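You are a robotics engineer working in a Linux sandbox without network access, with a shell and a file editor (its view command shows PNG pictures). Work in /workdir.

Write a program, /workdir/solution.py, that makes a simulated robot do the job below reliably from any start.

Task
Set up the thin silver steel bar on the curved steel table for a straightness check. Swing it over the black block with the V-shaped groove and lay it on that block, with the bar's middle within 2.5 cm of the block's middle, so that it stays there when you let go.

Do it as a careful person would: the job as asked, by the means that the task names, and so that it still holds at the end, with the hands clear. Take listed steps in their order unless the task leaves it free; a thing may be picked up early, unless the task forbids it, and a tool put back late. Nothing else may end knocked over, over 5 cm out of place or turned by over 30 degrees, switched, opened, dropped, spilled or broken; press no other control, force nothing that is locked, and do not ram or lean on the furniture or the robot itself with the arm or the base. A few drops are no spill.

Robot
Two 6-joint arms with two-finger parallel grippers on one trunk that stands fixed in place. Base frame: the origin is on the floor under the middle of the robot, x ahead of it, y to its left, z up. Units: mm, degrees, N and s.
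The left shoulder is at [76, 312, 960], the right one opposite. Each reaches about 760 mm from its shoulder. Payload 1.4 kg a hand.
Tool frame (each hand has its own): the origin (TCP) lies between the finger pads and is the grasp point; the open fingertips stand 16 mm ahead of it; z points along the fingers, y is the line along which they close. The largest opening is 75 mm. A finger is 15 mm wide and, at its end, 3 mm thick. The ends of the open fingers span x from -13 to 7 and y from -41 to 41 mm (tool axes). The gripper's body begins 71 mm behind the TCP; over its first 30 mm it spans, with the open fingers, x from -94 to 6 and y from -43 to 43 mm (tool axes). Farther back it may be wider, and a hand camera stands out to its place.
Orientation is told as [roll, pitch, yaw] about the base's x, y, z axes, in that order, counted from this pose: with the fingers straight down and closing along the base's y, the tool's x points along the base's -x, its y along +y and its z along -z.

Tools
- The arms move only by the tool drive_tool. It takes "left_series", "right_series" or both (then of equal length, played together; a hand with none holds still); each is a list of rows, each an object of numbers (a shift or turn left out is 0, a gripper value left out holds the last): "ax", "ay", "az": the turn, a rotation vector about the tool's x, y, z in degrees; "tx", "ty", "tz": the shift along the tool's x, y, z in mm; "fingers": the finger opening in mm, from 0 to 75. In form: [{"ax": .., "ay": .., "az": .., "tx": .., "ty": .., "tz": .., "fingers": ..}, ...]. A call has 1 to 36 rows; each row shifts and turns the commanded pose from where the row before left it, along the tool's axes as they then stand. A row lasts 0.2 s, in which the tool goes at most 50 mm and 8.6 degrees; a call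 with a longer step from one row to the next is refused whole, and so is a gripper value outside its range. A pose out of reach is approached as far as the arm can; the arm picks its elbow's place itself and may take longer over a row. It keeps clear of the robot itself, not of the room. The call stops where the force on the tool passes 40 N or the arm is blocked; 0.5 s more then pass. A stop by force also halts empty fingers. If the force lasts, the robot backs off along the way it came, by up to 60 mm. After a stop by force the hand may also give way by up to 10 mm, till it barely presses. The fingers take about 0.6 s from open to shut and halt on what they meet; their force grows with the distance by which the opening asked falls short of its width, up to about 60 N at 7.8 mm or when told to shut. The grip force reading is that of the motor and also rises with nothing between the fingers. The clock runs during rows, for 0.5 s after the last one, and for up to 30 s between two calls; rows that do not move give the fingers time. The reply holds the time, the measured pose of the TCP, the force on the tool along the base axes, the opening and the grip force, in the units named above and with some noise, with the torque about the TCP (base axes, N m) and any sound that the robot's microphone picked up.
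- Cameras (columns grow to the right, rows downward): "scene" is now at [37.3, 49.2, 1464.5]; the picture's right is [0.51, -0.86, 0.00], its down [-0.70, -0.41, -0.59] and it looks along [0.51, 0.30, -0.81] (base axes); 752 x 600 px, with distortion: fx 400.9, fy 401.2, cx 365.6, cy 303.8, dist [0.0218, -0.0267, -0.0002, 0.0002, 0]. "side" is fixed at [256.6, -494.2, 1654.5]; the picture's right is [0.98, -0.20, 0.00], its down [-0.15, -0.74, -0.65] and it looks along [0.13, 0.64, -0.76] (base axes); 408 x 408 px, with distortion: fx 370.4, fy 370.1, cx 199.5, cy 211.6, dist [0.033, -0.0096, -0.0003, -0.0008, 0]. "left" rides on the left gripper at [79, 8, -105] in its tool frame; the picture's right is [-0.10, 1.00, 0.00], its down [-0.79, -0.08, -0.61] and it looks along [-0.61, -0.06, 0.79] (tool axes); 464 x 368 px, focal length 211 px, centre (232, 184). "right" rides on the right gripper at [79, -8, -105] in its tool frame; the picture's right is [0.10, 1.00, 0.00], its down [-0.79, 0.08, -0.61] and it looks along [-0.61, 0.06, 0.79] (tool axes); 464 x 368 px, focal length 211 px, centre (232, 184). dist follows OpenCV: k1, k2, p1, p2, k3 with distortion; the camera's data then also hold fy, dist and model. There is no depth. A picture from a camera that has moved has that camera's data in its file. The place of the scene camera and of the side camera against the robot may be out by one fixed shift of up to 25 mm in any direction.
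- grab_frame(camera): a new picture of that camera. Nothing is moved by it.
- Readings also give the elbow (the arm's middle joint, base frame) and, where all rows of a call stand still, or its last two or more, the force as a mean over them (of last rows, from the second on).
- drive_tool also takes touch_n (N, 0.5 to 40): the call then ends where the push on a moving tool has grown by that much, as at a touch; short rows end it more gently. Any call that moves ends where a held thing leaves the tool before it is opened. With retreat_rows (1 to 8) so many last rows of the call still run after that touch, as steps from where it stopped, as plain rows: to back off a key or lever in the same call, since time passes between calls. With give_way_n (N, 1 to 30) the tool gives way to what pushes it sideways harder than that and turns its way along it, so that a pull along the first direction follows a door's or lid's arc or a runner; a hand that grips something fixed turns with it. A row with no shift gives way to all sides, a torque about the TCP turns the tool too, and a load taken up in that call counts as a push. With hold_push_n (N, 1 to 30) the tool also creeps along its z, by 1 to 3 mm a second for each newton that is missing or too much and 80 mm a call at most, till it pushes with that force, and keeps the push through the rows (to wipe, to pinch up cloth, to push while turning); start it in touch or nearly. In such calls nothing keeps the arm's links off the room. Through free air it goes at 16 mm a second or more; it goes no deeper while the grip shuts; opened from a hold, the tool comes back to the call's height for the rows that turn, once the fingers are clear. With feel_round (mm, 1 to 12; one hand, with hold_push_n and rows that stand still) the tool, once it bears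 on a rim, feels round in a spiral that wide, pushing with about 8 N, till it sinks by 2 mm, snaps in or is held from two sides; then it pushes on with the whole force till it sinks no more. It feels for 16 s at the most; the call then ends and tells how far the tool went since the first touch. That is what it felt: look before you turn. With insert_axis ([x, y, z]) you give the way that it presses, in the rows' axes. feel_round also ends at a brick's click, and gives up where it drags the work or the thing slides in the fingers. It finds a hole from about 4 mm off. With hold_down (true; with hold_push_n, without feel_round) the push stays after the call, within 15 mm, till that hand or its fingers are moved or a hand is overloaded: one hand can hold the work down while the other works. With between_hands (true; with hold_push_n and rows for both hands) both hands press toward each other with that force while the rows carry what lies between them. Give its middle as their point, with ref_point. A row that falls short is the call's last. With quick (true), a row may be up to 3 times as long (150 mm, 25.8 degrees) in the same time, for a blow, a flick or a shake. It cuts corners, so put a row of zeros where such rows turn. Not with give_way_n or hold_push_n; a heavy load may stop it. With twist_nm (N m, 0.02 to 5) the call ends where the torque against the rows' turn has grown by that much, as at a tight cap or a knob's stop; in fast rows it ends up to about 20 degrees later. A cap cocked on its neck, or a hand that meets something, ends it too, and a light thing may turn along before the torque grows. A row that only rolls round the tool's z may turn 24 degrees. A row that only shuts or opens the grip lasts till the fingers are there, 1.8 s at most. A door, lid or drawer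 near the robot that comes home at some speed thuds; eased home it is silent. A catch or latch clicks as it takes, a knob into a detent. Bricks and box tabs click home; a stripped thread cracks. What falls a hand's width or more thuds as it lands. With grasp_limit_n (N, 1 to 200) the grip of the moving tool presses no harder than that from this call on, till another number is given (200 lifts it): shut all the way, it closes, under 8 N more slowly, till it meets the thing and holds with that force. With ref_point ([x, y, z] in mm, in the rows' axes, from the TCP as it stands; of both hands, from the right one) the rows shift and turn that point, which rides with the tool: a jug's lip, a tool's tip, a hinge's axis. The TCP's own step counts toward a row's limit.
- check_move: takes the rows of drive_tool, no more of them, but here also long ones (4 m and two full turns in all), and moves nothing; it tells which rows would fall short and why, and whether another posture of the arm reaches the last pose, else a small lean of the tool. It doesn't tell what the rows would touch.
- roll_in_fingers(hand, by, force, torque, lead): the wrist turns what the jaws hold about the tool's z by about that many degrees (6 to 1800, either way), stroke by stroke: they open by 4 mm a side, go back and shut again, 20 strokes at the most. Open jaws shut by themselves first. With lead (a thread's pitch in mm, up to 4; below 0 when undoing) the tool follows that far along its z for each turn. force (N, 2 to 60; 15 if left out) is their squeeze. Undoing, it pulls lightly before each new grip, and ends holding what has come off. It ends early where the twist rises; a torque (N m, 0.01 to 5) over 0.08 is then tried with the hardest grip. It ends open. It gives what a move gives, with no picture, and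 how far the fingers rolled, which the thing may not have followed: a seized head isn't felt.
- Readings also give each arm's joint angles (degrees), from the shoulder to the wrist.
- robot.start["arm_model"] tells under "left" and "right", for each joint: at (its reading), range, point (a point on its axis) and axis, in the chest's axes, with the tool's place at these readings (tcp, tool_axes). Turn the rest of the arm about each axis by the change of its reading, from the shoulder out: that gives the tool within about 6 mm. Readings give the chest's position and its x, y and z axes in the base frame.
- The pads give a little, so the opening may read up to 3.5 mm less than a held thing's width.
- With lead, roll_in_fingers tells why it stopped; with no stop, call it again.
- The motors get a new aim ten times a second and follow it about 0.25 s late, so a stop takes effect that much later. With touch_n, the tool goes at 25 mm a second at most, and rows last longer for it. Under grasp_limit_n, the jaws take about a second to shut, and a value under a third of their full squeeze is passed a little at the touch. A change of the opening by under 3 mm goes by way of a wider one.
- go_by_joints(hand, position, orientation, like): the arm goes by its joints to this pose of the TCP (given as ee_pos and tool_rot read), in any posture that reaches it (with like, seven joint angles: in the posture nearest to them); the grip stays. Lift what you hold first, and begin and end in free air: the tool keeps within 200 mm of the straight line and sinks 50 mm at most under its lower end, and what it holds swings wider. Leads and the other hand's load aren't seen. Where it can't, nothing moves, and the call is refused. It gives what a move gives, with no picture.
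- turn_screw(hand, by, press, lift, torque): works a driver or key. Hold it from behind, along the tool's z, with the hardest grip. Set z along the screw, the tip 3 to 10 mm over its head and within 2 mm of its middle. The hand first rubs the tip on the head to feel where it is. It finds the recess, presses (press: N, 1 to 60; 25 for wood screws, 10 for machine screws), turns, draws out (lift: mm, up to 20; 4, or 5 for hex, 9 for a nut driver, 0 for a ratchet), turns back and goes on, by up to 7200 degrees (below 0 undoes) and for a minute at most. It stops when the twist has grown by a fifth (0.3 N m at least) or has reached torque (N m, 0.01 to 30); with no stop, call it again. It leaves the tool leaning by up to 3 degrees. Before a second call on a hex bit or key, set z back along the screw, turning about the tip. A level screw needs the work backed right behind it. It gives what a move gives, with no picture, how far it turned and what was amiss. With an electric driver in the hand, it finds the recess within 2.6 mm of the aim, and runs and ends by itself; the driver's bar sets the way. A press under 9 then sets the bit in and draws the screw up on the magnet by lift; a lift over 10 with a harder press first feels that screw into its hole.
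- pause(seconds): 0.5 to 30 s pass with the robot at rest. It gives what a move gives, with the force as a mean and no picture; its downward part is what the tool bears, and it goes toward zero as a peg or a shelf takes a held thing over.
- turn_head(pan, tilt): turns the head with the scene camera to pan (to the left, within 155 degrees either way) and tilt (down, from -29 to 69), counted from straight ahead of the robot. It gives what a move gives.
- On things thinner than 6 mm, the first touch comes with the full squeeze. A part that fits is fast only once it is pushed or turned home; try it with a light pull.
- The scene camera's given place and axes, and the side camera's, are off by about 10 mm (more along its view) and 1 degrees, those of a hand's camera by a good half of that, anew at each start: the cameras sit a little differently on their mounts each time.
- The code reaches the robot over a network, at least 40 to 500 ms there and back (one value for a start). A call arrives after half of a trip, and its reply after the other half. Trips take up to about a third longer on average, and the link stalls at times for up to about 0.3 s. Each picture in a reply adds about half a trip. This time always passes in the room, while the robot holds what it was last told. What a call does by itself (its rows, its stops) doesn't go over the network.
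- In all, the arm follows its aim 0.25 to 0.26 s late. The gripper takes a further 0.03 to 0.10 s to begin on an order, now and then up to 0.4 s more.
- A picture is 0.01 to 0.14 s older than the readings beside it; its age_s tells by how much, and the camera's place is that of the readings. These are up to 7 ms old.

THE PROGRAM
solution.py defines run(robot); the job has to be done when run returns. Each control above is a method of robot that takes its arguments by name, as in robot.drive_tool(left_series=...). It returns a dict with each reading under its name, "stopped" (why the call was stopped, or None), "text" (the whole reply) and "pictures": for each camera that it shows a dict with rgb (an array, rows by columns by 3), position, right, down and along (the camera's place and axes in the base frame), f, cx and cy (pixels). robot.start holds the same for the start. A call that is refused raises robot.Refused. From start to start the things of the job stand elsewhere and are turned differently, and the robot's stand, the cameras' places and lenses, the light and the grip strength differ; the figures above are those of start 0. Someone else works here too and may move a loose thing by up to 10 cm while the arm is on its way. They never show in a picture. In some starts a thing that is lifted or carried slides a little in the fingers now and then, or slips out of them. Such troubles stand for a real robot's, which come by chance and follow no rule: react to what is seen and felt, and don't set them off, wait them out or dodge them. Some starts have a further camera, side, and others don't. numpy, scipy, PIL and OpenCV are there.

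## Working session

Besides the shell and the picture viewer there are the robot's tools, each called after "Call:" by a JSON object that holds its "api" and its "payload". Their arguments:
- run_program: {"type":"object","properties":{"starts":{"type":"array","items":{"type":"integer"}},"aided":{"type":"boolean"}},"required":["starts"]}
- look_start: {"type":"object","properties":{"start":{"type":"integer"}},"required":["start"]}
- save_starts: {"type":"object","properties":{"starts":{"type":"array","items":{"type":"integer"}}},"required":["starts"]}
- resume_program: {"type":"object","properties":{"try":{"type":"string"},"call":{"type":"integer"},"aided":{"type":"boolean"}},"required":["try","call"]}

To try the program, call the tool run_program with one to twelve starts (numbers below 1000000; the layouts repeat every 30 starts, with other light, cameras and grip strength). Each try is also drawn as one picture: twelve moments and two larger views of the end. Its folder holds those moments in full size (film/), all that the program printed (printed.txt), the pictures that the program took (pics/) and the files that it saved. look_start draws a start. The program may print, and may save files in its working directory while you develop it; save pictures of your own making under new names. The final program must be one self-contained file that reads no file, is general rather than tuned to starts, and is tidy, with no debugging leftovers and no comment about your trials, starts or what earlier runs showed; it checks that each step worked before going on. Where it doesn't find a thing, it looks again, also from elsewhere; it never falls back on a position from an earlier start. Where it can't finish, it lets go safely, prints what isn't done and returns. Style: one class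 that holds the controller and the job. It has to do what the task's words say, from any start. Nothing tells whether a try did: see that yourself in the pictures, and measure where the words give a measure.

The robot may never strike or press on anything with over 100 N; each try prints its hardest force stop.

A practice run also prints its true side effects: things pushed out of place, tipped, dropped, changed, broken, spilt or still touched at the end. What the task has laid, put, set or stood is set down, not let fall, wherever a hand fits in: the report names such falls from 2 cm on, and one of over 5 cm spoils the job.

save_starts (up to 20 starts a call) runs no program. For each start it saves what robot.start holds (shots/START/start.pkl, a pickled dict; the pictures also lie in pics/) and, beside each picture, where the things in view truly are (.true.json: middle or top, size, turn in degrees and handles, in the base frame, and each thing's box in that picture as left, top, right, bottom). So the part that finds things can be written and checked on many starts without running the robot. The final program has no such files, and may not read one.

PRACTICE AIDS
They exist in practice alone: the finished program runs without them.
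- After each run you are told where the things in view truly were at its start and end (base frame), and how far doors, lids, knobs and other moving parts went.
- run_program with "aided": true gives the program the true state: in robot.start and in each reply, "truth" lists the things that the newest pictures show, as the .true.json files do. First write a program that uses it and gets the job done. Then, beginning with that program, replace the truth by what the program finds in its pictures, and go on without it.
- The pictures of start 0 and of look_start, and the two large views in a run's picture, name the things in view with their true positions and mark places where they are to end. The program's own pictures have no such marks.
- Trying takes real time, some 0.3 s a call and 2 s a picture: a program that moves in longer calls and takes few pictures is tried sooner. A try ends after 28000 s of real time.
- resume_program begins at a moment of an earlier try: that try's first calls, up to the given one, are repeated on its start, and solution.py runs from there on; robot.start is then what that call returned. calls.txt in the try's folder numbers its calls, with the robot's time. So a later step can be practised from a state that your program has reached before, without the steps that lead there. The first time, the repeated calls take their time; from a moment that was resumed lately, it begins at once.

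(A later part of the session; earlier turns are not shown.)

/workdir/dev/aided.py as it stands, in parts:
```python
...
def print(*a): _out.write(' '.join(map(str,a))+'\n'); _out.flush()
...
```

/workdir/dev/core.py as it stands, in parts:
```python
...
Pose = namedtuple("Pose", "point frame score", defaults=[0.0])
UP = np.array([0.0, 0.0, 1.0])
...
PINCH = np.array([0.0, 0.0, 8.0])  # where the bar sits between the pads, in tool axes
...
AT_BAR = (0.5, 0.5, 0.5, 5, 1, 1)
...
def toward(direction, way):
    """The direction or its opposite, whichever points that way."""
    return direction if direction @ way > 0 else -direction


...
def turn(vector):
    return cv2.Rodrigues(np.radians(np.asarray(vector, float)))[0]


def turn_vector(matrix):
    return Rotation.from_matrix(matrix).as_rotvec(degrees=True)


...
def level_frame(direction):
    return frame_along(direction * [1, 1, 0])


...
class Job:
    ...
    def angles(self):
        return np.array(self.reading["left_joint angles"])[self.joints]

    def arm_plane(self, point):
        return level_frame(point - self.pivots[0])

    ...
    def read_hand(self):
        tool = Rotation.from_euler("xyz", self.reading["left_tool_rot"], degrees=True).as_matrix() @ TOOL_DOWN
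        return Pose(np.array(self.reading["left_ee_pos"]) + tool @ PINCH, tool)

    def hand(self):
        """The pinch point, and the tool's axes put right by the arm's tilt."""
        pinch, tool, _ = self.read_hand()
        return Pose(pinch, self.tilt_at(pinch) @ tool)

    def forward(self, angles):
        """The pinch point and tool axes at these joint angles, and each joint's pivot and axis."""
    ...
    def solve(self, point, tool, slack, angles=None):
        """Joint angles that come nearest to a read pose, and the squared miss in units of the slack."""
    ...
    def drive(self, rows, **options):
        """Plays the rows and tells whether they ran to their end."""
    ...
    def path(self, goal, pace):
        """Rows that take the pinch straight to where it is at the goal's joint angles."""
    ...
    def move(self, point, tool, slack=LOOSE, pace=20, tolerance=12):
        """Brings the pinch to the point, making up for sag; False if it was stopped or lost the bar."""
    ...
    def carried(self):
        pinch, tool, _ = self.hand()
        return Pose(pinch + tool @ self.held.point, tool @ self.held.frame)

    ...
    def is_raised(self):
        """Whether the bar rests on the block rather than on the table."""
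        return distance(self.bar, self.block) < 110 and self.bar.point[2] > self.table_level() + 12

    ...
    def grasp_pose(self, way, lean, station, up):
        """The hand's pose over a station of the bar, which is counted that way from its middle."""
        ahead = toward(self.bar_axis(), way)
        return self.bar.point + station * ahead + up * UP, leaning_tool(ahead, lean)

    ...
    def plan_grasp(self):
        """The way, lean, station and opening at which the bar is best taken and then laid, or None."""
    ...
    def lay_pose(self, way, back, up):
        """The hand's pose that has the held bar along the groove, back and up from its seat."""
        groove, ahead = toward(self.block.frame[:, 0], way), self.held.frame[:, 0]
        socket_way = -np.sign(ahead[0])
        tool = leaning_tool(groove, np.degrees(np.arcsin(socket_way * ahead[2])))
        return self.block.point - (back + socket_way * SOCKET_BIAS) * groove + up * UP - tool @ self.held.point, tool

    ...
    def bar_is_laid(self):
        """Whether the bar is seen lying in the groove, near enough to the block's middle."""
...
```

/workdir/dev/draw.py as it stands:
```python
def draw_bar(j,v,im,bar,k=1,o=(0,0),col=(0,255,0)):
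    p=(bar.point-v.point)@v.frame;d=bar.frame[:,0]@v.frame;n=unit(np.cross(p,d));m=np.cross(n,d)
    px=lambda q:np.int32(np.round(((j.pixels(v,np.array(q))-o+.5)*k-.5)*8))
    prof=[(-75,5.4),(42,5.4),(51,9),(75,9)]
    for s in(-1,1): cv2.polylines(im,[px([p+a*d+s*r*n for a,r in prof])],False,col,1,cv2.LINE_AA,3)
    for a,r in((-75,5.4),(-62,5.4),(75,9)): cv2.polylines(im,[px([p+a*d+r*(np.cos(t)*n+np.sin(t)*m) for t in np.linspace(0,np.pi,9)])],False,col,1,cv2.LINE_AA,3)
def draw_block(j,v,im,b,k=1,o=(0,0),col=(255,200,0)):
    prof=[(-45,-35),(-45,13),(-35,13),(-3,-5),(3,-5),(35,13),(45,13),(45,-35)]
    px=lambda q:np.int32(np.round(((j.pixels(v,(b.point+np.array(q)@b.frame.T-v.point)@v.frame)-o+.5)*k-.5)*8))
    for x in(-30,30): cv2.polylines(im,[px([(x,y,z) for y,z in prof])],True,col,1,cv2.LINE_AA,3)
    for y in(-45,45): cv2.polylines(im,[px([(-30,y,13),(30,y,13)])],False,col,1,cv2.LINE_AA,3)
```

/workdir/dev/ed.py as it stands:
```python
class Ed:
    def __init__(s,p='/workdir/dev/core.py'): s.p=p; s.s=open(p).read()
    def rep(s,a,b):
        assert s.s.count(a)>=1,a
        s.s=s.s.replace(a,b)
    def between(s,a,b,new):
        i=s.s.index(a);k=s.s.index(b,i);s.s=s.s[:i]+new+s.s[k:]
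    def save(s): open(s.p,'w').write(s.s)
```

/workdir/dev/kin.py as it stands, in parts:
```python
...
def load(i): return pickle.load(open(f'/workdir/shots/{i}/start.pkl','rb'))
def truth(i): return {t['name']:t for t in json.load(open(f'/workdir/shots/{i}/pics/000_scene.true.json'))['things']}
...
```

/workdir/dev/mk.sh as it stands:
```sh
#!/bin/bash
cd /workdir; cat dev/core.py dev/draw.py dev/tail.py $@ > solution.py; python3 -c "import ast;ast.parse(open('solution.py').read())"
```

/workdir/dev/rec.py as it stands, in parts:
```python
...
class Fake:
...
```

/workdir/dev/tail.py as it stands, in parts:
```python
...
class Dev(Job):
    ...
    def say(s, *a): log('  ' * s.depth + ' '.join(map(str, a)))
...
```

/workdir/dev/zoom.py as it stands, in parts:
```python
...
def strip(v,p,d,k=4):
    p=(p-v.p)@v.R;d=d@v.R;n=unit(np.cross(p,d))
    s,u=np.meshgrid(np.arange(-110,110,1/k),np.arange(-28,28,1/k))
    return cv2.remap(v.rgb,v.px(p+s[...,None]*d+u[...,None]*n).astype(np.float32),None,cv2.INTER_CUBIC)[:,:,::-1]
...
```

Call:
{"api": "run_program", "payload": {"starts": [37,39,43,44,45,46,47,48,49,60,61,62], "aided": true}}

```text
start 37: the program ran to its end; ended at 84 s after 34 calls; force stops 0; side effects: none; picture: runs/008_start37/film.png
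truly, at the start (base frame, mm): extension bar middle [427.0, 201.0, 954.0], turned 150.0 degrees; vee block middle [584.0, 155.0, 969.0], turned 174.0 degrees; marker pen middle [480.0, -65.0, 954.0], turned -180.0 degrees
truly, at the end (base frame, mm): extension bar middle [585.0, 167.0, 983.0], turned 83.0 degrees; vee block middle [584.0, 155.0, 969.0], turned 174.0 degrees; marker pen middle [480.0, -65.0, 954.0], turned -180.0 degrees
The bar lies on the block.

start 39: the program ran to its end; ended at 113 s after 47 calls; force stops 0; side effects: none; picture: runs/008_start39/film.png
truly, at the start (base frame, mm): extension bar middle [543.0, 336.0, 954.0], turned 150.0 degrees; vee block middle [422.0, 221.0, 969.0], turned 159.0 degrees; marker pen middle [516.0, -20.0, 954.0], turned -180.0 degrees
truly, at the end (base frame, mm): extension bar middle [417.0, 216.0, 983.0], turned -112.0 degrees; vee block middle [422.0, 221.0, 969.0], turned 159.0 degrees; marker pen middle [516.0, -20.0, 954.0], turned -180.0 degrees
The bar lies on the block.

start 43: the program ran to its end; ended at 96 s after 42 calls; force stops 0; side effects: none; picture: runs/008_start43/film.png
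truly, at the start (base frame, mm): extension bar middle [569.0, 351.0, 954.0], turned 150.0 degrees; vee block middle [504.0, 176.0, 969.0], turned -43.0 degrees; marker pen middle [480.0, 87.0, 954.0], turned -180.0 degrees
truly, at the end (base frame, mm): extension bar middle [503.0, 175.0, 983.0], turned -134.0 degrees; vee block middle [504.0, 176.0, 969.0], turned -43.0 degrees; marker pen middle [480.0, 87.0, 954.0], turned -180.0 degrees
The bar lies on the block.

start 44: the program ran to its end; ended at 80 s after 34 calls; force stops 0; side effects: none; picture: runs/008_start44/film.png
truly, at the start (base frame, mm): extension bar middle [558.0, 382.0, 954.0], turned 150.0 degrees; vee block middle [570.0, 151.0, 969.0], turned 88.0 degrees; marker pen middle [425.0, -20.0, 954.0], turned -180.0 degrees
truly, at the end (base frame, mm): extension bar middle [576.0, 153.0, 982.0], turned 176.0 degrees; vee block middle [570.0, 151.0, 969.0], turned 87.0 degrees; marker pen middle [425.0, -20.0, 954.0], turned -180.0 degrees
The bar lies on the block.

start 45: the program ran to its end; ended at 76 s after 33 calls; force stops 0; side effects: none; picture: runs/008_start45/film.png
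truly, at the start (base frame, mm): extension bar middle [532.0, 252.0, 954.0], turned 150.0 degrees; vee block middle [534.0, 105.0, 969.0], turned 42.0 degrees; marker pen middle [480.0, -151.0, 954.0], turned -180.0 degrees
truly, at the end (base frame, mm): extension bar middle [528.0, 113.0, 983.0], turned 131.0 degrees; vee block middle [534.0, 105.0, 969.0], turned 42.0 degrees; marker pen middle [480.0, -151.0, 954.0], turned -180.0 degrees
The bar lies on the block.

start 46: the program ran to its end; ended at 126 s after 55 calls; force stops 0; side effects: none; picture: runs/008_start46/film.png
truly, at the start (base frame, mm): extension bar middle [516.0, 479.0, 954.0], turned 150.0 degrees; vee block middle [510.0, 172.0, 969.0], turned 178.0 degrees; marker pen middle [480.0, 40.0, 954.0], turned -180.0 degrees
truly, at the end (base frame, mm): extension bar middle [512.0, 177.0, 983.0], turned 87.0 degrees; vee block middle [510.0, 172.0, 969.0], turned 178.0 degrees; marker pen middle [480.0, 40.0, 954.0], turned -180.0 degrees
The bar lies on the block.

start 47: the program ran to its end; ended at 85 s after 34 calls; force stops 0; side effects: none; picture: runs/008_start47/film.png
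truly, at the start (base frame, mm): extension bar middle [519.0, 399.0, 954.0], turned 150.0 degrees; vee block middle [464.0, 86.0, 969.0], turned -54.0 degrees; marker pen middle [549.0, -20.0, 954.0], turned -180.0 degrees
truly, at the end (base frame, mm): extension bar middle [461.0, 84.0, 983.0], turned -146.0 degrees; vee block middle [464.0, 86.0, 969.0], turned -54.0 degrees; marker pen middle [549.0, -20.0, 954.0], turned -180.0 degrees
The bar lies on the block.

start 48: the program ran to its end; ended at 123 s after 48 calls; force stops 0; side effects: none; picture: runs/008_start48/film.png
truly, at the start (base frame, mm): extension bar middle [431.0, 284.0, 954.0], turned 150.0 degrees; vee block middle [497.0, 112.0, 969.0], turned 93.0 degrees; marker pen middle [480.0, -113.0, 954.0], turned -180.0 degrees
truly, at the end (base frame, mm): extension bar middle [496.0, 110.0, 981.0], turned -175.0 degrees; vee block middle [497.0, 112.0, 969.0], turned 93.0 degrees; marker pen middle [480.0, -113.0, 954.0], turned -180.0 degrees
The bar lies on the block.

start 49: the program ran to its end; ended at 81 s after 33 calls; force stops 0; side effects: none; picture: runs/008_start49/film.png
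truly, at the start (base frame, mm): extension bar middle [478.0, 374.0, 954.0], turned 150.0 degrees; vee block middle [488.0, 229.0, 969.0], turned 82.0 degrees; marker pen middle [480.0, 125.0, 954.0], turned -180.0 degrees
truly, at the end (base frame, mm): extension bar middle [481.0, 231.0, 983.0], turned 172.0 degrees; vee block middle [488.0, 229.0, 969.0], turned 82.0 degrees; marker pen middle [480.0, 125.0, 954.0], turned -180.0 degrees
The bar lies on the block.

start 60: the program ran to its end; ended at 73 s after 32 calls; force stops 0; side effects: none; picture: runs/008_start60/film.png
truly, at the start (base frame, mm): extension bar middle [564.0, 322.0, 954.0], turned 150.0 degrees; vee block middle [452.0, 206.0, 969.0], turned -72.0 degrees; marker pen middle [530.0, 40.0, 954.0], turned -180.0 degrees
truly, at the end (base frame, mm): extension bar middle [442.0, 204.0, 983.0], turned -164.0 degrees; vee block middle [452.0, 206.0, 969.0], turned -72.0 degrees; marker pen middle [530.0, 40.0, 954.0], turned -180.0 degrees
The bar lies on the block.

start 61: the program ran to its end; ended at 92 s after 34 calls; force stops 0; side effects: none; picture: runs/008_start61/film.png
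truly, at the start (base frame, mm): extension bar middle [476.0, 171.0, 954.0], turned 150.0 degrees; vee block middle [621.0, 105.0, 969.0], turned -101.0 degrees; marker pen middle [530.0, -113.0, 954.0], turned -180.0 degrees
truly, at the end (base frame, mm): extension bar middle [625.0, 104.0, 983.0], turned 168.0 degrees; vee block middle [621.0, 105.0, 969.0], turned -101.0 degrees; marker pen middle [530.0, -113.0, 954.0], turned -180.0 degrees
The bar lies on the block.

start 62: the program ran to its end; ended at 77 s after 31 calls; force stops 0; side effects: none; picture: runs/008_start62/film.png
truly, at the start (base frame, mm): extension bar middle [578.0, 291.0, 954.0], turned 150.0 degrees; vee block middle [598.0, 137.0, 969.0], turned 104.0 degrees; marker pen middle [480.0, 12.0, 954.0], turned -180.0 degrees
truly, at the end (base frame, mm): extension bar middle [592.0, 135.0, 983.0], turned -167.0 degrees; vee block middle [598.0, 137.0, 969.0], turned 104.0 degrees; marker pen middle [480.0, 12.0, 954.0], turned -180.0 degrees
The bar lies on the block.
```

```bash
cd /workdir && cat > dev/summ.py <<'E'
import sys,glob,re
for d in sorted(glob.glob('/workdir/runs/'+sys.argv[1]+'_*'),key=lambda x:int(x.split('start')[1])):
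    L=open(d+'/trace.txt').read().split('\n')
    ev=[]
    for l in L:
        s=l.strip()
        if 'STOP' in s: ev.append('SLIP' if 'left the tool' in s else 'STOP')
        elif 'out of reach' in s: ev.append('reach')
        elif s.startswith('< plan_grasp'): ev.append('plan'+','.join(re.findall(r'[-\d.]+',re.sub(r'array\(.*?\)|np.float64','',s))[-3:][k][:4] for k in range(3)) if 'None' not in s else 'NOPLAN')
        elif re.match(r'< (pick|seat_bar|lay|bar_is_laid|find_bar|find_block|follow_block|press) False',s): ev.append('-'+s.split()[1])
    errs=re.findall(r'follow_block True held (\[.*?\]) pitch (\S+).*err (\[.*\])','\n'.join(L))[-2:]
    T=re.findall(r'T bar \[(.*?)\] (\S+) \S+ block \[(.*?)\]','\n'.join(L))
    off=''
    if T:
        import numpy as np
        b,y,k=T[-1];b=np.array(b.split(),float);k=np.array(k.split(),float);y=np.radians(float(y));off='off %+.0f z%.0f'%((b-k)[:2]@[np.cos(y),np.sin(y)],b[2])
    sh=re.findall(r'shift (\[.*?\]) tilt (\[.*?\])','\n'.join(L))
    print(d.split('/')[-1],off,' '.join(ev),'|',*(sh[:1]),*[e[2] for e in errs],errs[-1][:2] if errs else '')
E
python3 dev/summ.py 008; grep -vE "> " runs/008_start46/trace.txt | cut -c1-140 | head -70
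```

```text
008_start37 off -12 z983 plan30,-13.,42 | ('[-10 -3 4]', '[-1.0 0.7 0.0]') [-9 0 19] [-7 8 7] ('[-0 -0 5]', '29')
008_start39 off -7 z983 plan25,-3.2,42 SLIP -pick plan25,-3.2,42 | ('[-0 3 2]', '[2.4 3.0 0.0]') [-6 0 35] [-7 0 11] ('[2 0 -1]', '25')
008_start43 off -1 z983 plan25,-10.,42 -pick plan25,-10.,42 | ('[-8 0 1]', '[-0.1 3.2 0.0]') [0 -0 22] [1 -1 9] ('[-3 -0 5]', '24')
008_start44 off +6 z982 plan30,0,42 | ('[10 -2 1]', '[-1.0 8.2 0.0]') [0 -2 12] [4 -1 12] ('[6 -0 -3]', '29')
008_start45 off -10 z983 plan30,-4.1,42 | ('[-1 3 -5]', '[0.1 1.0 0.0]') [-6 0 18] [-6 1 7] ('[4 0 2]', '29')
008_start46 off -5 z983 plan25,-8.3,42 -pick plan30,-8.3,42 -pick plan25,-8.3,42 | ('[-5 -11 4]', '[3.8 1.2 0.0]') [-6 -2 31] [-6 0 9] ('[-4 0 3]', '27')
008_start47 off -4 z983 plan25,-1.2,42 | ('[2 -2 5]', '[1.8 2.6 0.0]') [-1 0 17] [-2 -0 8] ('[14 -0 -5]', '25')
008_start48 off -1 z981 plan25,-6.7,42 SLIP -seat_bar -lay plan25,-6.7,42 | ('[-4 -1 -4]', '[-2.4 1.1 0.0]') [-6 -1 31] [0 -0 9] ('[-8 -0 5]', '22')
008_start49 off -7 z983 plan25,-7.7,42 | ('[-5 0 7]', '[-0.7 2.8 0.0]') [-5 1 39] [-2 -0 5] ('[4 -0 5]', '22')
008_start60 off -10 z983 plan25,-5.0,42 | ('[-2 1 4]', '[-1.3 1.1 0.0]') [-6 -2 37] [-6 -2 8] ('[2 0 5]', '22')
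008_start61 off +4 z983 plan38,-22.,42 | ('[-7 -0 1]', '[2.2 -3.1 0.0]') [-4 3 26] [7 -1 7] ('[-9 0 11]', '38')
008_start62 off -6 z983 plan34,-4.1,42 | ('[-1 1 -4]', '[-1.8 0.5 0.0]') [-6 -0 33] [-1 -2 5] ('[6 -0 -0]', '32')
    VIEW 0 scene call 1 t None | T bar [516 479 954] -30 0 block [510 172 969] 268
      fit block (130, 240, 15, 0, 0, 50) 0.64 [519 163 973] yaw 89 pitch 0 moved [-1 -37 -7] 16.8s
      fit bar (140, 240, 15, 0, 0, 400) 0.93 [508 458 970] yaw -28 pitch 0 moved [-12 258 17] 7.5s
    move [452 183 1088] err [-0 3 1] [-2 -7 0] q [16 18 58 75 90 -0] calls 1 True
      fit finger (8, 5, 8, 0, 0, 0) 0.63 [444 199 1097] yaw 163 pitch -29 moved [5 11 -4] 1.1s
    VIEW 1 left call 3 t None | T bar [516 479 954] -30 0 block [510 172 969] 268
      fit block (15, 15, 15, 5, 5, 6) 0.61 [512 166 982] yaw 87 pitch -4 moved [3 7 9] 7.4s
  < find_block True shift [-5 -11 4] tilt [3.8 1.2 0.0]
    move [442 434 1069] err [-0 -5 -1] [1 -2 -0] q [-20 19 62 74 86 0] calls 1 True
    VIEW 2 left call 5 t None | T bar [516 479 954] -30 0 block [510 172 969] 268
      fit bar (100, 100, 10, 0, 3, 400) 0.76 [521 490 951] yaw -32 pitch 1 moved [13 33 -3] 1.7s
  < find_bar True 
  < plan_grasp (array([ 1., -1.,  0.]), 25, np.float64(-8.386199375448587), 42) 
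    move [478 517 1026] err [-0 -0 2] [6 -6 1] q [-32 33 50 76 66 -60] calls 1 True
    VIEW 3 left call 8 t None | T bar [564 463 954] -28 0 block [510 172 969] 268
      fit bar (14, 9, 8, 0, 3, 4) 0.69 [561 474 956] yaw -26 pitch -1 moved [43 7 6] 2.2s
      fit bar (14, 9, 8, 0, 3, 4) 0.57 [552 477 963] yaw 150 pitch 1 moved [-33 -5 13] 1.5s
  < pick False 
    move [495 451 1069] err [1 4 -9] [1 -5 0] q [-22 32 45 75 85 0] calls 1 True
    VIEW 4 left call 11 t None | T bar [564 463 954] -28 0 block [510 172 969] 268
      fit bar (100, 100, 10, 0, 3, 400) 0.67 [575 473 946] yaw -31 pitch 4 moved [14 -1 -8] 1.4s
  < find_bar True 
  < plan_grasp (array([ 1., -1.,  0.]), 30, np.float64(-8.386199375448587), 42) 
    move [532 499 1021] err [0 -0 11] [6 -7 1] q [-28 40 40 73 63 -54] calls 1 True
    VIEW 5 left call 14 t None | T bar [564 463 954] -28 0 block [510 172 969] 268
      fit bar (14, 9, 8, 0, 3, 4) 0.85 [573 467 946] yaw -27 pitch 3 moved [2 -6 0] 0.7s
      fit bar (14, 9, 8, 0, 3, 4) 0.67 [579 460 948] yaw 153 pitch -2 moved [-10 9 2] 0.7s
    move [543 482 988] err [-1 1 1] [1 -2 -0] q [-26 45 40 72 63 -48] calls 1 True
    VIEW 6 left call 16 t None | T bar [564 463 954] -28 0 block [510 172 969] 268
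      fit bar (14, 9, 8, 0, 3, 4) 0.85 [576 463 946] yaw -26 pitch 3 moved [5 -3 0] 1.8s
      fit bar (14, 9, 8, 0, 3, 4) 0.72 [579 458 949] yaw 153 pitch -3 moved [-10 6 3] 2.3s
    move [558 472 970] err [-0 -1 -1] [1 -1 -0] q [-24 48 39 70 65 -45] calls 1 True
    VIEW 7 left call 18 t None | T bar [564 463 954] -28 0 block [510 172 969] 268
      fit bar (14, 9, 8, 0, 3, 4) 0.86 [572 465 952] yaw -26 pitch 2 moved [-5 -0 5] 0.6s
      fit bar (14, 9, 8, 0, 3, 4) 0.72 [582 458 949] yaw 153 pitch -4 moved [-7 2 3] 0.6s
    move [564 469 974] err [0 1 -5] [3 -1 -0] q [-23 48 39 68 66 -45] calls 1 True
    < press True [566 470 960][4 3 4]
    VIEW 8 left call 23 t None | T bar [563 460 954] -26 4 block [510 172 969] 268
      fit bar (10, 1.2, 2, 0, 3.5, 0.7) 0.80 [565 461 960] yaw -27 pitch 5 moved [-4 -0 1] 0.6s
    move [563 463 1041] err [-1 -0 2] [9 -7 -0] q [-21 39 40 67 72 -45] calls 2 False
  < pick False 
    move [498 440 1069] err [1 1 2] [2 -6 -0] q [-20 31 44 75 85 0] calls 1 True
    VIEW 9 left call 28 t None | T bar [547 470 954] -22 58 block [510 172 969] 268
      fit bar (100, 100, 10, 0, 3, 400) 0.74 [552 479 950] yaw -23 pitch 2 moved [-13 17 -4] 1.9s
  < find_bar True 
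  < plan_grasp (array([ 1., -0.,  0.]), 25, np.float64(-8.386199375448587), 42) 
    move [506 499 1025] err [-1 -3 11] [6 -6 1] q [-27 36 45 74 70 -46] calls 1 True
    VIEW 10 left call 31 t None | T bar [547 470 954] -22 58 block [510 172 969] 268
      fit bar (14, 9, 8, 0, 3, 4) 0.87 [546 475 955] yaw -21 pitch -0 moved [-4 -6 5] 0.8s
      fit bar (14, 9, 8, 0, 3, 4) 0.71 [559 469 949] yaw 160 pitch -1 moved [-10 6 -1] 1.0s
    move [515 487 997] err [-2 4 -2] [1 -1 0] q [-27 42 42 76 69 -44] calls 1 True
    VIEW 11 left call 33 t None | T bar [547 470 954] -22 58 block [510 172 969] 268
      fit bar (14, 9, 8, 0, 3, 4) 0.86 [542 474 960] yaw -21 pitch -2 moved [-3 -3 5] 2.2s
      fit bar (14, 9, 8, 0, 3, 4) 0.73 [553 468 950] yaw 160 pitch -4 moved [-9 4 -5] 2.4s
    move [523 481 984] err [-1 -1 0] [1 -1 -0] q [-25 43 43 74 69 -43] calls 1 True
    VIEW 12 left call 35 t None | T bar [547 470 954] -22 58 block [510 172 969] 268
      fit bar (14, 9, 8, 0, 3, 4) 0.87 [547 472 956] yaw -21 pitch -1 moved [6 -0 -4] 0.6s
      fit bar (14, 9, 8, 0, 3, 4) 0.71 [542 472 960] yaw 160 pitch -1 moved [-0 2 -0] 0.7s
    move [539 475 978] err [0 -1 0] [2 -1 -0] q [-23 46 39 74 70 -41] calls 1 True
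    < press True [542 474 959][4 4 4]
    VIEW 13 left call 40 t None | T bar [547 470 954] -22 59 block [510 172 969] 268
      fit bar (10, 1.2, 2, 0, 3.5, 0.7) 0.73 [547 471 958] yaw -20 pitch -1 moved [0 0 -1] 1.7s
    move [542 472 1041] err [-4 -1 -2] [19 -3 -23] q [-19 39 40 75 79 -65] calls 2 True
  < pick True held [-4 0 3] pitch 27 gap 9.9
      move [513 208 1041] err [-1 2 7] [1 -19 -1] q [6 26 59 75 62 -87] calls 1 True
        VIEW 14 left call 44 t None | T bar [513 206 1044] -94 41 block [510 172 969] 268
          fit bar (8, 1.2, 2, 0, 3.5, 0.7) 0.80 [513 204 1047] yaw -94 pitch -2 moved [0 0 -1] 0.8s
          fit block (15, 15, 15, 5, 5, 6) 0.52 [511 169 981] yaw 87 pitch 1 moved [-4 1 -0] 1.1s
      < follow_block True held [-4 0 4] pitch 27 gap 9.9 err [-32 -0 65]
      move [512 183 1010] err [-1 -0 3] [-1 -13 -1] q [9 31 58 75 62 -83] calls 1 True
```

```bash
cd /workdir/dev && cat > t5.py <<'E'
from rec import *
np.set_printoptions(precision=1,suppress=True,linewidth=200)
start,calls=pickle.load(open('/workdir/runs/008_start46/calls.pkl','rb'));j=Job(Fake(start))
print(j.low,j.high)
j.reading=calls[38][2];print(calls[38][0],j.angles())
pinch,tool,_=j.read_hand();pt=np.array([542,472,1041.])
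for st in (j.angles(),None):
    q,c=j.solve(pt,tool,(1,1,.5,10,4,3),st);p,f=j.forward(q)[:2];print(q,c,p-pt,turn_vector(f@tool.T))
for k in (40,41,42):
    j.reading=calls[k][2] if calls[k][0]=='drive_tool' else j.reading
    print(calls[k][0],j.angles(),calls[k][2]['text'][:300]);
    for r in calls[k][1].get('left_series',[]): print('   ',np.array(list(r.values())))
E
python3 t5.py
```

```text
[-140.  -80.   40.  -82.   12. -110.] [165. 110. 160.  75. 168. 110.]
drive_tool [-23.2  44.3  47.5  66.7  70.3 -40.3]
[-19.   38.4  40.   75.   79.  -64.9] 72.30184166157603 [-3.3 -0.9 -0.1] [ 20.5  -4.4 -22.3]
[-19.   38.4  40.   75.   79.  -64.9] 72.30306351699952 [-3.3 -0.9 -0.1] [ 20.5  -4.4 -22.3]
drive_tool [-19.1  39.6  41.5  74.5  79.1 -64.9] t: 90.6
left_ee_pos: [534.9, 472.5, 1029.5]
left_tool_rot: [18.5, -19.3, -51.4]
left_wrist_force: [1.9, 1.7, -0.6]
left_mean force: [1.83, 1.02, -1.58]
left_wrist_torque: [0.01, -0.02, 0.01]
left_finger_gap: 9.9
left_finger_force: 53.3
left_joint angles: [-19.1, 39.6, 0.0, 41.5, 74.5, 79.1, -64.9]
l
    [ -6.3  -0.5 -12.2  -1.1   0.4   4.9]
    [ -6.2   0.3 -12.3  -1.3   0.4   5. ]
    [ -6.    1.1 -12.3  -1.2   0.5   5. ]
    [ -5.8   1.8 -12.3  -1.2   0.6   4.9]
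    [ -5.5   2.6 -12.3  -1.2   0.6   4.9]
    [ -5.1   3.3 -12.3  -1.2   0.7   4.9]
    []
    []
    []
drive_tool [-19.   38.6  40.1  75.2  79.1 -65. ] t: 92.3
left_ee_pos: [534.1, 471.5, 1045.5]
left_tool_rot: [20.3, -19.9, -52.1]
left_wrist_force: [5.2, 1.6, 0.8]
left_mean force: [5.44, 2.72, 1.19]
left_wrist_torque: [0.0, 0.03, 0.04]
left_finger_gap: 9.9
left_finger_force: 53.5
left_joint angles: [-19.0, 38.6, 0.0, 40.1, 75.2, 79.1, -65.0]
left_
    [-3.3  2.4 -8.1 -1.  -0.5  0.2]
    [-3.3  2.6 -8.  -1.  -0.5  0.3]
    []
    []
    []
drive_tool [  6.   25.8  58.6  74.7  62.  -86.7] t: 96.5
left_ee_pos: [510.4, 213.4, 1054.6]
left_tool_rot: [21.8, -27.3, -103.3]
left_wrist_force: [-3.5, -0.2, -2.7]
left_mean force: [-4.75, 0.66, -3.64]
left_wrist_torque: [0.04, 0.03, 0.06]
left_finger_gap: 9.9
left_finger_force: 53.1
left_joint angles: [6.0, 25.8, 0.0, 58.6, 74.7, 62.0, -86.7]

    [-12.8 -13.5  -0.3   1.6  -1.6   3. ]
    [-13.5 -12.8   0.5   1.5  -1.6   3. ]
    [-14.2 -12.    1.2   1.5  -1.6   3. ]
    [-14.7 -11.2   1.9   1.5  -1.7   3. ]
    [-15.2 -10.4   2.7   1.5  -1.7   3. ]
    [-15.7  -9.5   3.4   1.5  -1.7   2.9]
    [-16.   -8.6   4.1   1.5  -1.7   2.9]
    [-16.3  -7.6   4.8   1.4  -1.7   2.9]
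    [-16.5  -6.6   5.5   1.4  -1.8   2.9]
    [-16.6  -5.7   6.2   1.4  -1.8   2.9]
    [-16.7  -4.6   6.8   1.4  -1.8   2.8]
    [-16.7  -3.6   7.5   1.4  -1.8   2.8]
    [-16.6  -2.6   8.1   1.4  -1.8   2.8]
    [-16.4  -1.6   8.7   1.3  -1.9   2.8]
    []
    []
    []
```

```bash
cd /workdir/dev && python3 - <<'E'
from ed import Ed
e=Ed()
e.rep("from scipy.spatial.transform","from scipy.optimize import least_squares\nfrom scipy.spatial.transform")
e.between("    def forward(","    def drive(",'''    def forward(self, angles):
        """The pinch point and the tool's axes at these joint angles."""
        frame, shift = np.eye(3), np.zeros(3)
        for pivot, axis, change in zip(self.pivots, self.axes, angles - self.rest_angles):
            shift = shift + frame @ pivot
            frame = frame @ turn(axis * change)
            shift = shift - frame @ pivot
        tool = frame @ self.rest.frame
        return frame @ self.rest.point + shift + tool @ PINCH, tool

    def solve(self, point, tool, slack, angles=None):
        """Joint angles that come nearest to a read pose, and the squared miss in units of the slack."""
        heading = level_frame(np.cross(tool[:, 1], UP))
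        if angles is None:
            outward = self.arm_plane(point)
            ahead = heading[:, 0] @ outward
            bearing, yaw = np.degrees(np.arctan2([outward[1, 0], ahead[1]], [outward[0, 0], ahead[0]]))
            angles = np.array([-bearing, 30, 70, 60, 90, yaw])

        def miss(angles):
            pinch, frame = self.forward(angles)
            return np.r_[(point - pinch) @ heading, turn_vector(tool @ frame.T) @ heading] / slack

        result = least_squares(miss, np.clip(angles, self.low, self.high), bounds=(self.low, self.high),
                               ftol=1e-3, xtol=1e-4, gtol=1e-3, max_nfev=40)
        return result.x, 2 * result.cost

''')
e.rep("self.forward(angles)[:2]","self.forward(angles)")
e.rep("    return Rotation.from_matrix(matrix).as_rotvec(degrees=True)","    return np.degrees(cv2.Rodrigues(matrix)[0].ravel())")
e.save()
E
python3 t5.py | head -4; cat > t6.py <<'E'
from rec import *
from kin import load,truth
for i in range(20):
    j=Job(Fake(load(i)));T=truth(i)
    T={t['name']:t for t in T} if isinstance(T,list) else T
    b,k=T['extension bar'],T['vee block']
    j.bar=Pose(np.array(b['centre'],float),turn([0,0,b['yaw']+180]));j.block=Pose(np.array(k['centre'])+11*UP,turn([0,0,k['yaw']+90]))
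    t=time.time();p=j.plan_grasp();t1=time.time()-t
    t=time.time();q,c=j.solve(*j.grasp_pose(*p[:3],0),AT_BAR);rows=j.path(q,20)
    print(i,p,'%.1fs %.2fs'%(t1,time.time()-t),len(rows),'%.2f'%c,q)
E
python3 t6.py
```

```text
[-140.  -80.   40.  -82.   12. -110.] [165. 110. 160.  75. 168. 110.]
drive_tool [-23.2  44.3  47.5  66.7  70.3 -40.3]
[-20.7  38.6  40.   70.8  77.5 -40.8] 1.5076477671938249 [-0. -0. -0.] [ 9.6 -5.9  0.2]
[-20.7  38.6  40.   70.8  77.5 -40.8] 1.5074855805547518 [-0. -0. -0.] [ 9.6 -5.9  0.2]
0 (array([ 1., -0.,  0.]), 25, np.float64(-3.0), 42) 0.2s 0.35s 20 0.00 [ -5.  43.  50.  66.  76. -32.]
1 (array([ 1., -0.,  0.]), 38, np.float64(-15.0), 42) 2.6s 0.33s 20 0.00 [ 14.   8. 106.  29.  80. -13.]
2 (array([ 1., -0.,  0.]), 34, np.float64(-3.0), 42) 1.7s 0.34s 21 0.00 [ -3.  36.  65.  50.  72. -28.]
3 (array([ 1., -0.,  0.]), 30, np.float64(-3.0), 42) 0.8s 0.46s 22 0.65 [ -4.  50.  40.  63.  77. -31.]
4 (array([ 1., -0.,  0.]), 30, np.float64(-3.0), 42) 0.9s 0.41s 22 0.00 [ 12.  28.  76.  47.  81. -16.]
5 (array([ 1., -0.,  0.]), 38, np.float64(-15.0), 42) 4.4s 0.45s 22 0.00 [ -3.  37.  65.  45.  71. -27.]
6 (array([ 1., -0.,  0.]), 25, np.float64(-3.0), 42) 0.2s 0.48s 22 0.00 [  8.  44.  48.  64.  81. -20.]
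7 (array([ 1., -0.,  0.]), 25, np.float64(-3.0), 42) 4.3s 0.33s 18 0.00 [ 14.   9.  99.  47.  83. -15.]
8 (array([ 1., -0.,  0.]), 25, np.float64(-3.0), 42) 2.5s 0.24s 12 0.00 [-21.  12.  95.  56.  71. -48.]
9 (array([ 1., -0.,  0.]), 25, np.float64(-3.0), 42) 0.6s 0.42s 18 0.00 [ -7.  37.  61.  62.  75. -34.]
10 (array([ 1., -0.,  0.]), 25, np.float64(-3.0), 42) 0.4s 0.29s 12 0.00 [-13.   8. 100.  53.  73. -40.]
11 (array([ 1., -0.,  0.]), 25, np.float64(-3.0), 42) 0.3s 0.47s 19 0.00 [-10.  46.  45.  69.  74. -37.]
12 (array([ 1., -0.,  0.]), 25, np.float64(-3.0), 42) 0.2s 0.37s 19 0.00 [ -4.  37.  60.  62.  76. -31.]
13 (array([ 1., -0.,  0.]), 25, np.float64(-3.0), 42) 0.3s 0.49s 19 0.00 [ -8.  46.  44.  69.  75. -36.]
14 (array([ 1., -0.,  0.]), 30, np.float64(-3.0), 42) 0.7s 0.32s 17 0.00 [-13.  39.  58.  60.  70. -39.]
15 (array([ 1., -0.,  0.]), 25, np.float64(-3.0), 42) 0.4s 0.42s 20 0.00 [  4.  32.  68.  57.  79. -24.]
16 (array([ 1., -0.,  0.]), 25, np.float64(-3.0), 42) 0.9s 0.35s 16 0.00 [-25.  43.  49.  73.  70. -52.]
17 (array([ 1., -0.,  0.]), 25, np.float64(-3.0), 42) 0.3s 0.27s 16 0.00 [-15.  34.  64.  63.  73. -43.]
18 (array([ 1., -0.,  0.]), 25, np.float64(-3.0), 42) 0.2s 0.25s 15 0.00 [ -0.   9. 100.  49.  78. -28.]
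19 (array([ 1., -0.,  0.]), 25, np.float64(-3.0), 42) 0.2s 0.34s 15 0.00 [-13.  23.  82.  57.  73. -41.]
```

```bash
cd /workdir/dev && python3 - <<'E'
from ed import Ed
e=Ed()
e.rep("    return np.degrees(cv2.Rodrigues(matrix)[0].ravel())","    return Rotation.from_matrix(matrix).as_rotvec(degrees=True)")
e.rep('''            if self.set_down is not None and self.is_raised() and self.bar_is_laid():
                return None
''','')
e.rep("PRESS_DRIFT = 4.0","PRESS_DRIFT = 3.0")
e.rep("SOCKET_BIAS = 4.0","SOCKET_BIAS = 3.0")
e.save()
E
cat > f_drop.py <<'E'

# fault for testing: the bar is let fall near or over the block on the first carry
_seat = Dev.seat_bar
def _faulty(s):
    if getattr(s, 'dropped', False): return _seat(s)
    s.dropped = True
    g = np.random.default_rng(int(abs(s.block.point[0]) * 1000))
    way = toward(s.block.frame[:, 0], s.hand().frame[:, 2])
    p, t = s.lay_pose(way, g.uniform(-10, 50), 45)
    side = g.uniform(-50, 50); yaw = g.uniform(-45, 45)
    s.move(p + side * s.block.frame[:, 1], turn(yaw * UP) @ t)
    s.say('FAULT side %.0f yaw %.0f' % (side, yaw))
    s.drive([{'fingers': 30}]); s.bar, s.held = s.carried() if s.held else s.bar, None
    return False
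Dev.seat_bar = _faulty
E
./mk.sh dev/f_drop.py; grep -A8 STOP ../runs/008_start48/trace.txt | cut -c1-150
```

```text
      !! STOP drive_tool stopped in row 9 (left hand): the held thing left the tool; the commanded pose is now the measured one
      move [482 108 1040] err [-11 61 -5] [-6 -1 -11] q [17 24 61 70 91 10] calls 1 False
    < seat_bar False 
    > put_back
    < put_back None 
  < lay False 
  > find_bar
    move [400 190 1065] err [3 -0 2] [-1 -1 1] q [19 10 73 74 92 0] calls 1 True
    VIEW 7 left call 22 t None | T bar [434 207 952] -3 101 block [497 112 969] 183
```

Call:
{"api": "run_program", "payload": {"starts": [63,64,65,66,67,68,69,70,71,72], "aided": true}}

```text
start 63: the program ran to its end; ended at 139 s after 53 calls; force stops 0; side effects: none; picture: runs/009_start63/film.png
truly, at the start (base frame, mm): extension bar middle [611.0, 315.0, 954.0], turned 150.0 degrees; vee block middle [470.0, 116.0, 969.0], turned -169.0 degrees; marker pen middle [530.0, -136.0, 954.0], turned -180.0 degrees
truly, at the end (base frame, mm): extension bar middle [472.0, 118.0, 981.0], turned 99.0 degrees; vee block middle [470.0, 116.0, 969.0], turned -169.0 degrees; marker pen middle [530.0, -136.0, 954.0], turned -180.0 degrees
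The bar lies on the block.

start 64: the program ran to its end; ended at 284 s after 106 calls; force stops 0; side effects: none; picture: runs/009_start64/film.png
truly, at the start (base frame, mm): extension bar middle [528.0, 184.0, 954.0], turned 150.0 degrees; vee block middle [535.0, 66.0, 969.0], turned 116.0 degrees; marker pen middle [480.0, -155.0, 954.0], turned -180.0 degrees
truly, at the end (base frame, mm): extension bar middle [539.0, 66.0, 982.0], turned -152.0 degrees; vee block middle [535.0, 66.0, 969.0], turned 117.0 degrees; marker pen middle [480.0, -155.0, 954.0], turned -180.0 degrees
The bar lies on the block.

start 65: the program ran to its end; ended at 171 s after 63 calls; force stops 0; side effects: none; picture: runs/009_start65/film.png
truly, at the start (base frame, mm): extension bar middle [606.0, 278.0, 954.0], turned 150.0 degrees; vee block middle [615.0, 99.0, 969.0], turned -105.0 degrees; marker pen middle [483.0, -20.0, 954.0], turned -180.0 degrees
truly, at the end (base frame, mm): extension bar middle [603.0, 100.0, 981.0], turned 167.0 degrees; vee block middle [615.0, 99.0, 969.0], turned -105.0 degrees; marker pen middle [483.0, -20.0, 954.0], turned -180.0 degrees
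The bar lies on the block.

start 66: the program ran to its end; ended at 137 s after 58 calls; force stops 0; side effects: none; picture: runs/009_start66/film.png
truly, at the start (base frame, mm): extension bar middle [568.0, 215.0, 954.0], turned 150.0 degrees; vee block middle [530.0, 94.0, 969.0], turned -94.0 degrees; marker pen middle [480.0, -160.0, 954.0], turned -180.0 degrees
truly, at the end (base frame, mm): extension bar middle [524.0, 95.0, 983.0], turned 174.0 degrees; vee block middle [530.0, 94.0, 969.0], turned -94.0 degrees; marker pen middle [480.0, -160.0, 954.0], turned -180.0 degrees
The bar lies on the block.

start 67: the program ran to its end; ended at 154 s after 52 calls; force stops 0; side effects: none; picture: runs/009_start67/film.png
truly, at the start (base frame, mm): extension bar middle [427.0, 201.0, 954.0], turned 150.0 degrees; vee block middle [584.0, 155.0, 969.0], turned 174.0 degrees; marker pen middle [480.0, -65.0, 954.0], turned -180.0 degrees
truly, at the end (base frame, mm): extension bar middle [583.0, 165.0, 982.0], turned 84.0 degrees; vee block middle [584.0, 155.0, 969.0], turned 174.0 degrees; marker pen middle [480.0, -65.0, 954.0], turned -180.0 degrees
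The bar lies on the block.

start 68: the program ran to its end; ended at 368 s after 156 calls; force stops 0; side effects: v block was pushed out of place; picture: runs/009_start68/film.png
truly, at the start (base frame, mm): extension bar middle [418.0, 404.0, 954.0], turned 150.0 degrees; vee block middle [529.0, 270.0, 969.0], turned -177.0 degrees; marker pen middle [480.0, 138.0, 954.0], turned -180.0 degrees
truly, at the end (base frame, mm): extension bar middle [619.0, 305.0, 951.0], turned 119.0 degrees; vee block middle [593.0, 237.0, 969.0], turned -164.0 degrees; marker pen middle [480.0, 138.0, 954.0], turned -180.0 degrees
The bar is not laid on the block: it could not be taken and laid in 10 attempts.

start 69: the program ran to its end; ended at 125 s after 50 calls; force stops 0; side effects: none; picture: runs/009_start69/film.png
truly, at the start (base frame, mm): extension bar middle [543.0, 336.0, 954.0], turned 150.0 degrees; vee block middle [422.0, 221.0, 969.0], turned 159.0 degrees; marker pen middle [516.0, -20.0, 954.0], turned -180.0 degrees
truly, at the end (base frame, mm): extension bar middle [419.0, 220.0, 982.0], turned -113.0 degrees; vee block middle [422.0, 221.0, 969.0], turned 159.0 degrees; marker pen middle [516.0, -20.0, 954.0], turned -180.0 degrees
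The bar lies on the block.

start 70: the program ran to its end; ended at 118 s after 49 calls; force stops 0; side effects: none; picture: runs/009_start70/film.png
truly, at the start (base frame, mm): extension bar middle [417.0, 355.0, 954.0], turned 150.0 degrees; vee block middle [414.0, 228.0, 969.0], turned -2.0 degrees; marker pen middle [480.0, 97.0, 954.0], turned -180.0 degrees
truly, at the end (base frame, mm): extension bar middle [413.0, 233.0, 981.0], turned 90.0 degrees; vee block middle [414.0, 228.0, 969.0], turned -2.0 degrees; marker pen middle [480.0, 97.0, 954.0], turned -180.0 degrees
The bar lies on the block.

start 71: the program ran to its end; ended at 155 s after 73 calls; force stops 1, the hardest at 40 N; side effects: none; picture: runs/009_start71/film.png
truly, at the start (base frame, mm): extension bar middle [565.0, 362.0, 954.0], turned 150.0 degrees; vee block middle [481.0, 182.0, 969.0], turned 72.0 degrees; marker pen middle [480.0, -93.0, 954.0], turned -180.0 degrees
truly, at the end (base frame, mm): extension bar middle [499.0, 173.0, 980.0], turned 167.0 degrees; vee block middle [496.0, 177.0, 969.0], turned 77.0 degrees; marker pen middle [480.0, -93.0, 954.0], turned -180.0 degrees
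The bar lies on the block.

start 72: the program ran to its end; ended at 151 s after 67 calls; force stops 0; side effects: none; picture: runs/009_start72/film.png
truly, at the start (base frame, mm): extension bar middle [548.0, 313.0, 954.0], turned 150.0 degrees; vee block middle [464.0, 195.0, 969.0], turned 72.0 degrees; marker pen middle [480.0, 33.0, 954.0], turned -180.0 degrees
truly, at the end (base frame, mm): extension bar middle [463.0, 194.0, 981.0], turned 164.0 degrees; vee block middle [464.0, 195.0, 969.0], turned 72.0 degrees; marker pen middle [480.0, 33.0, 954.0], turned -180.0 degrees
The bar lies on the block.
```

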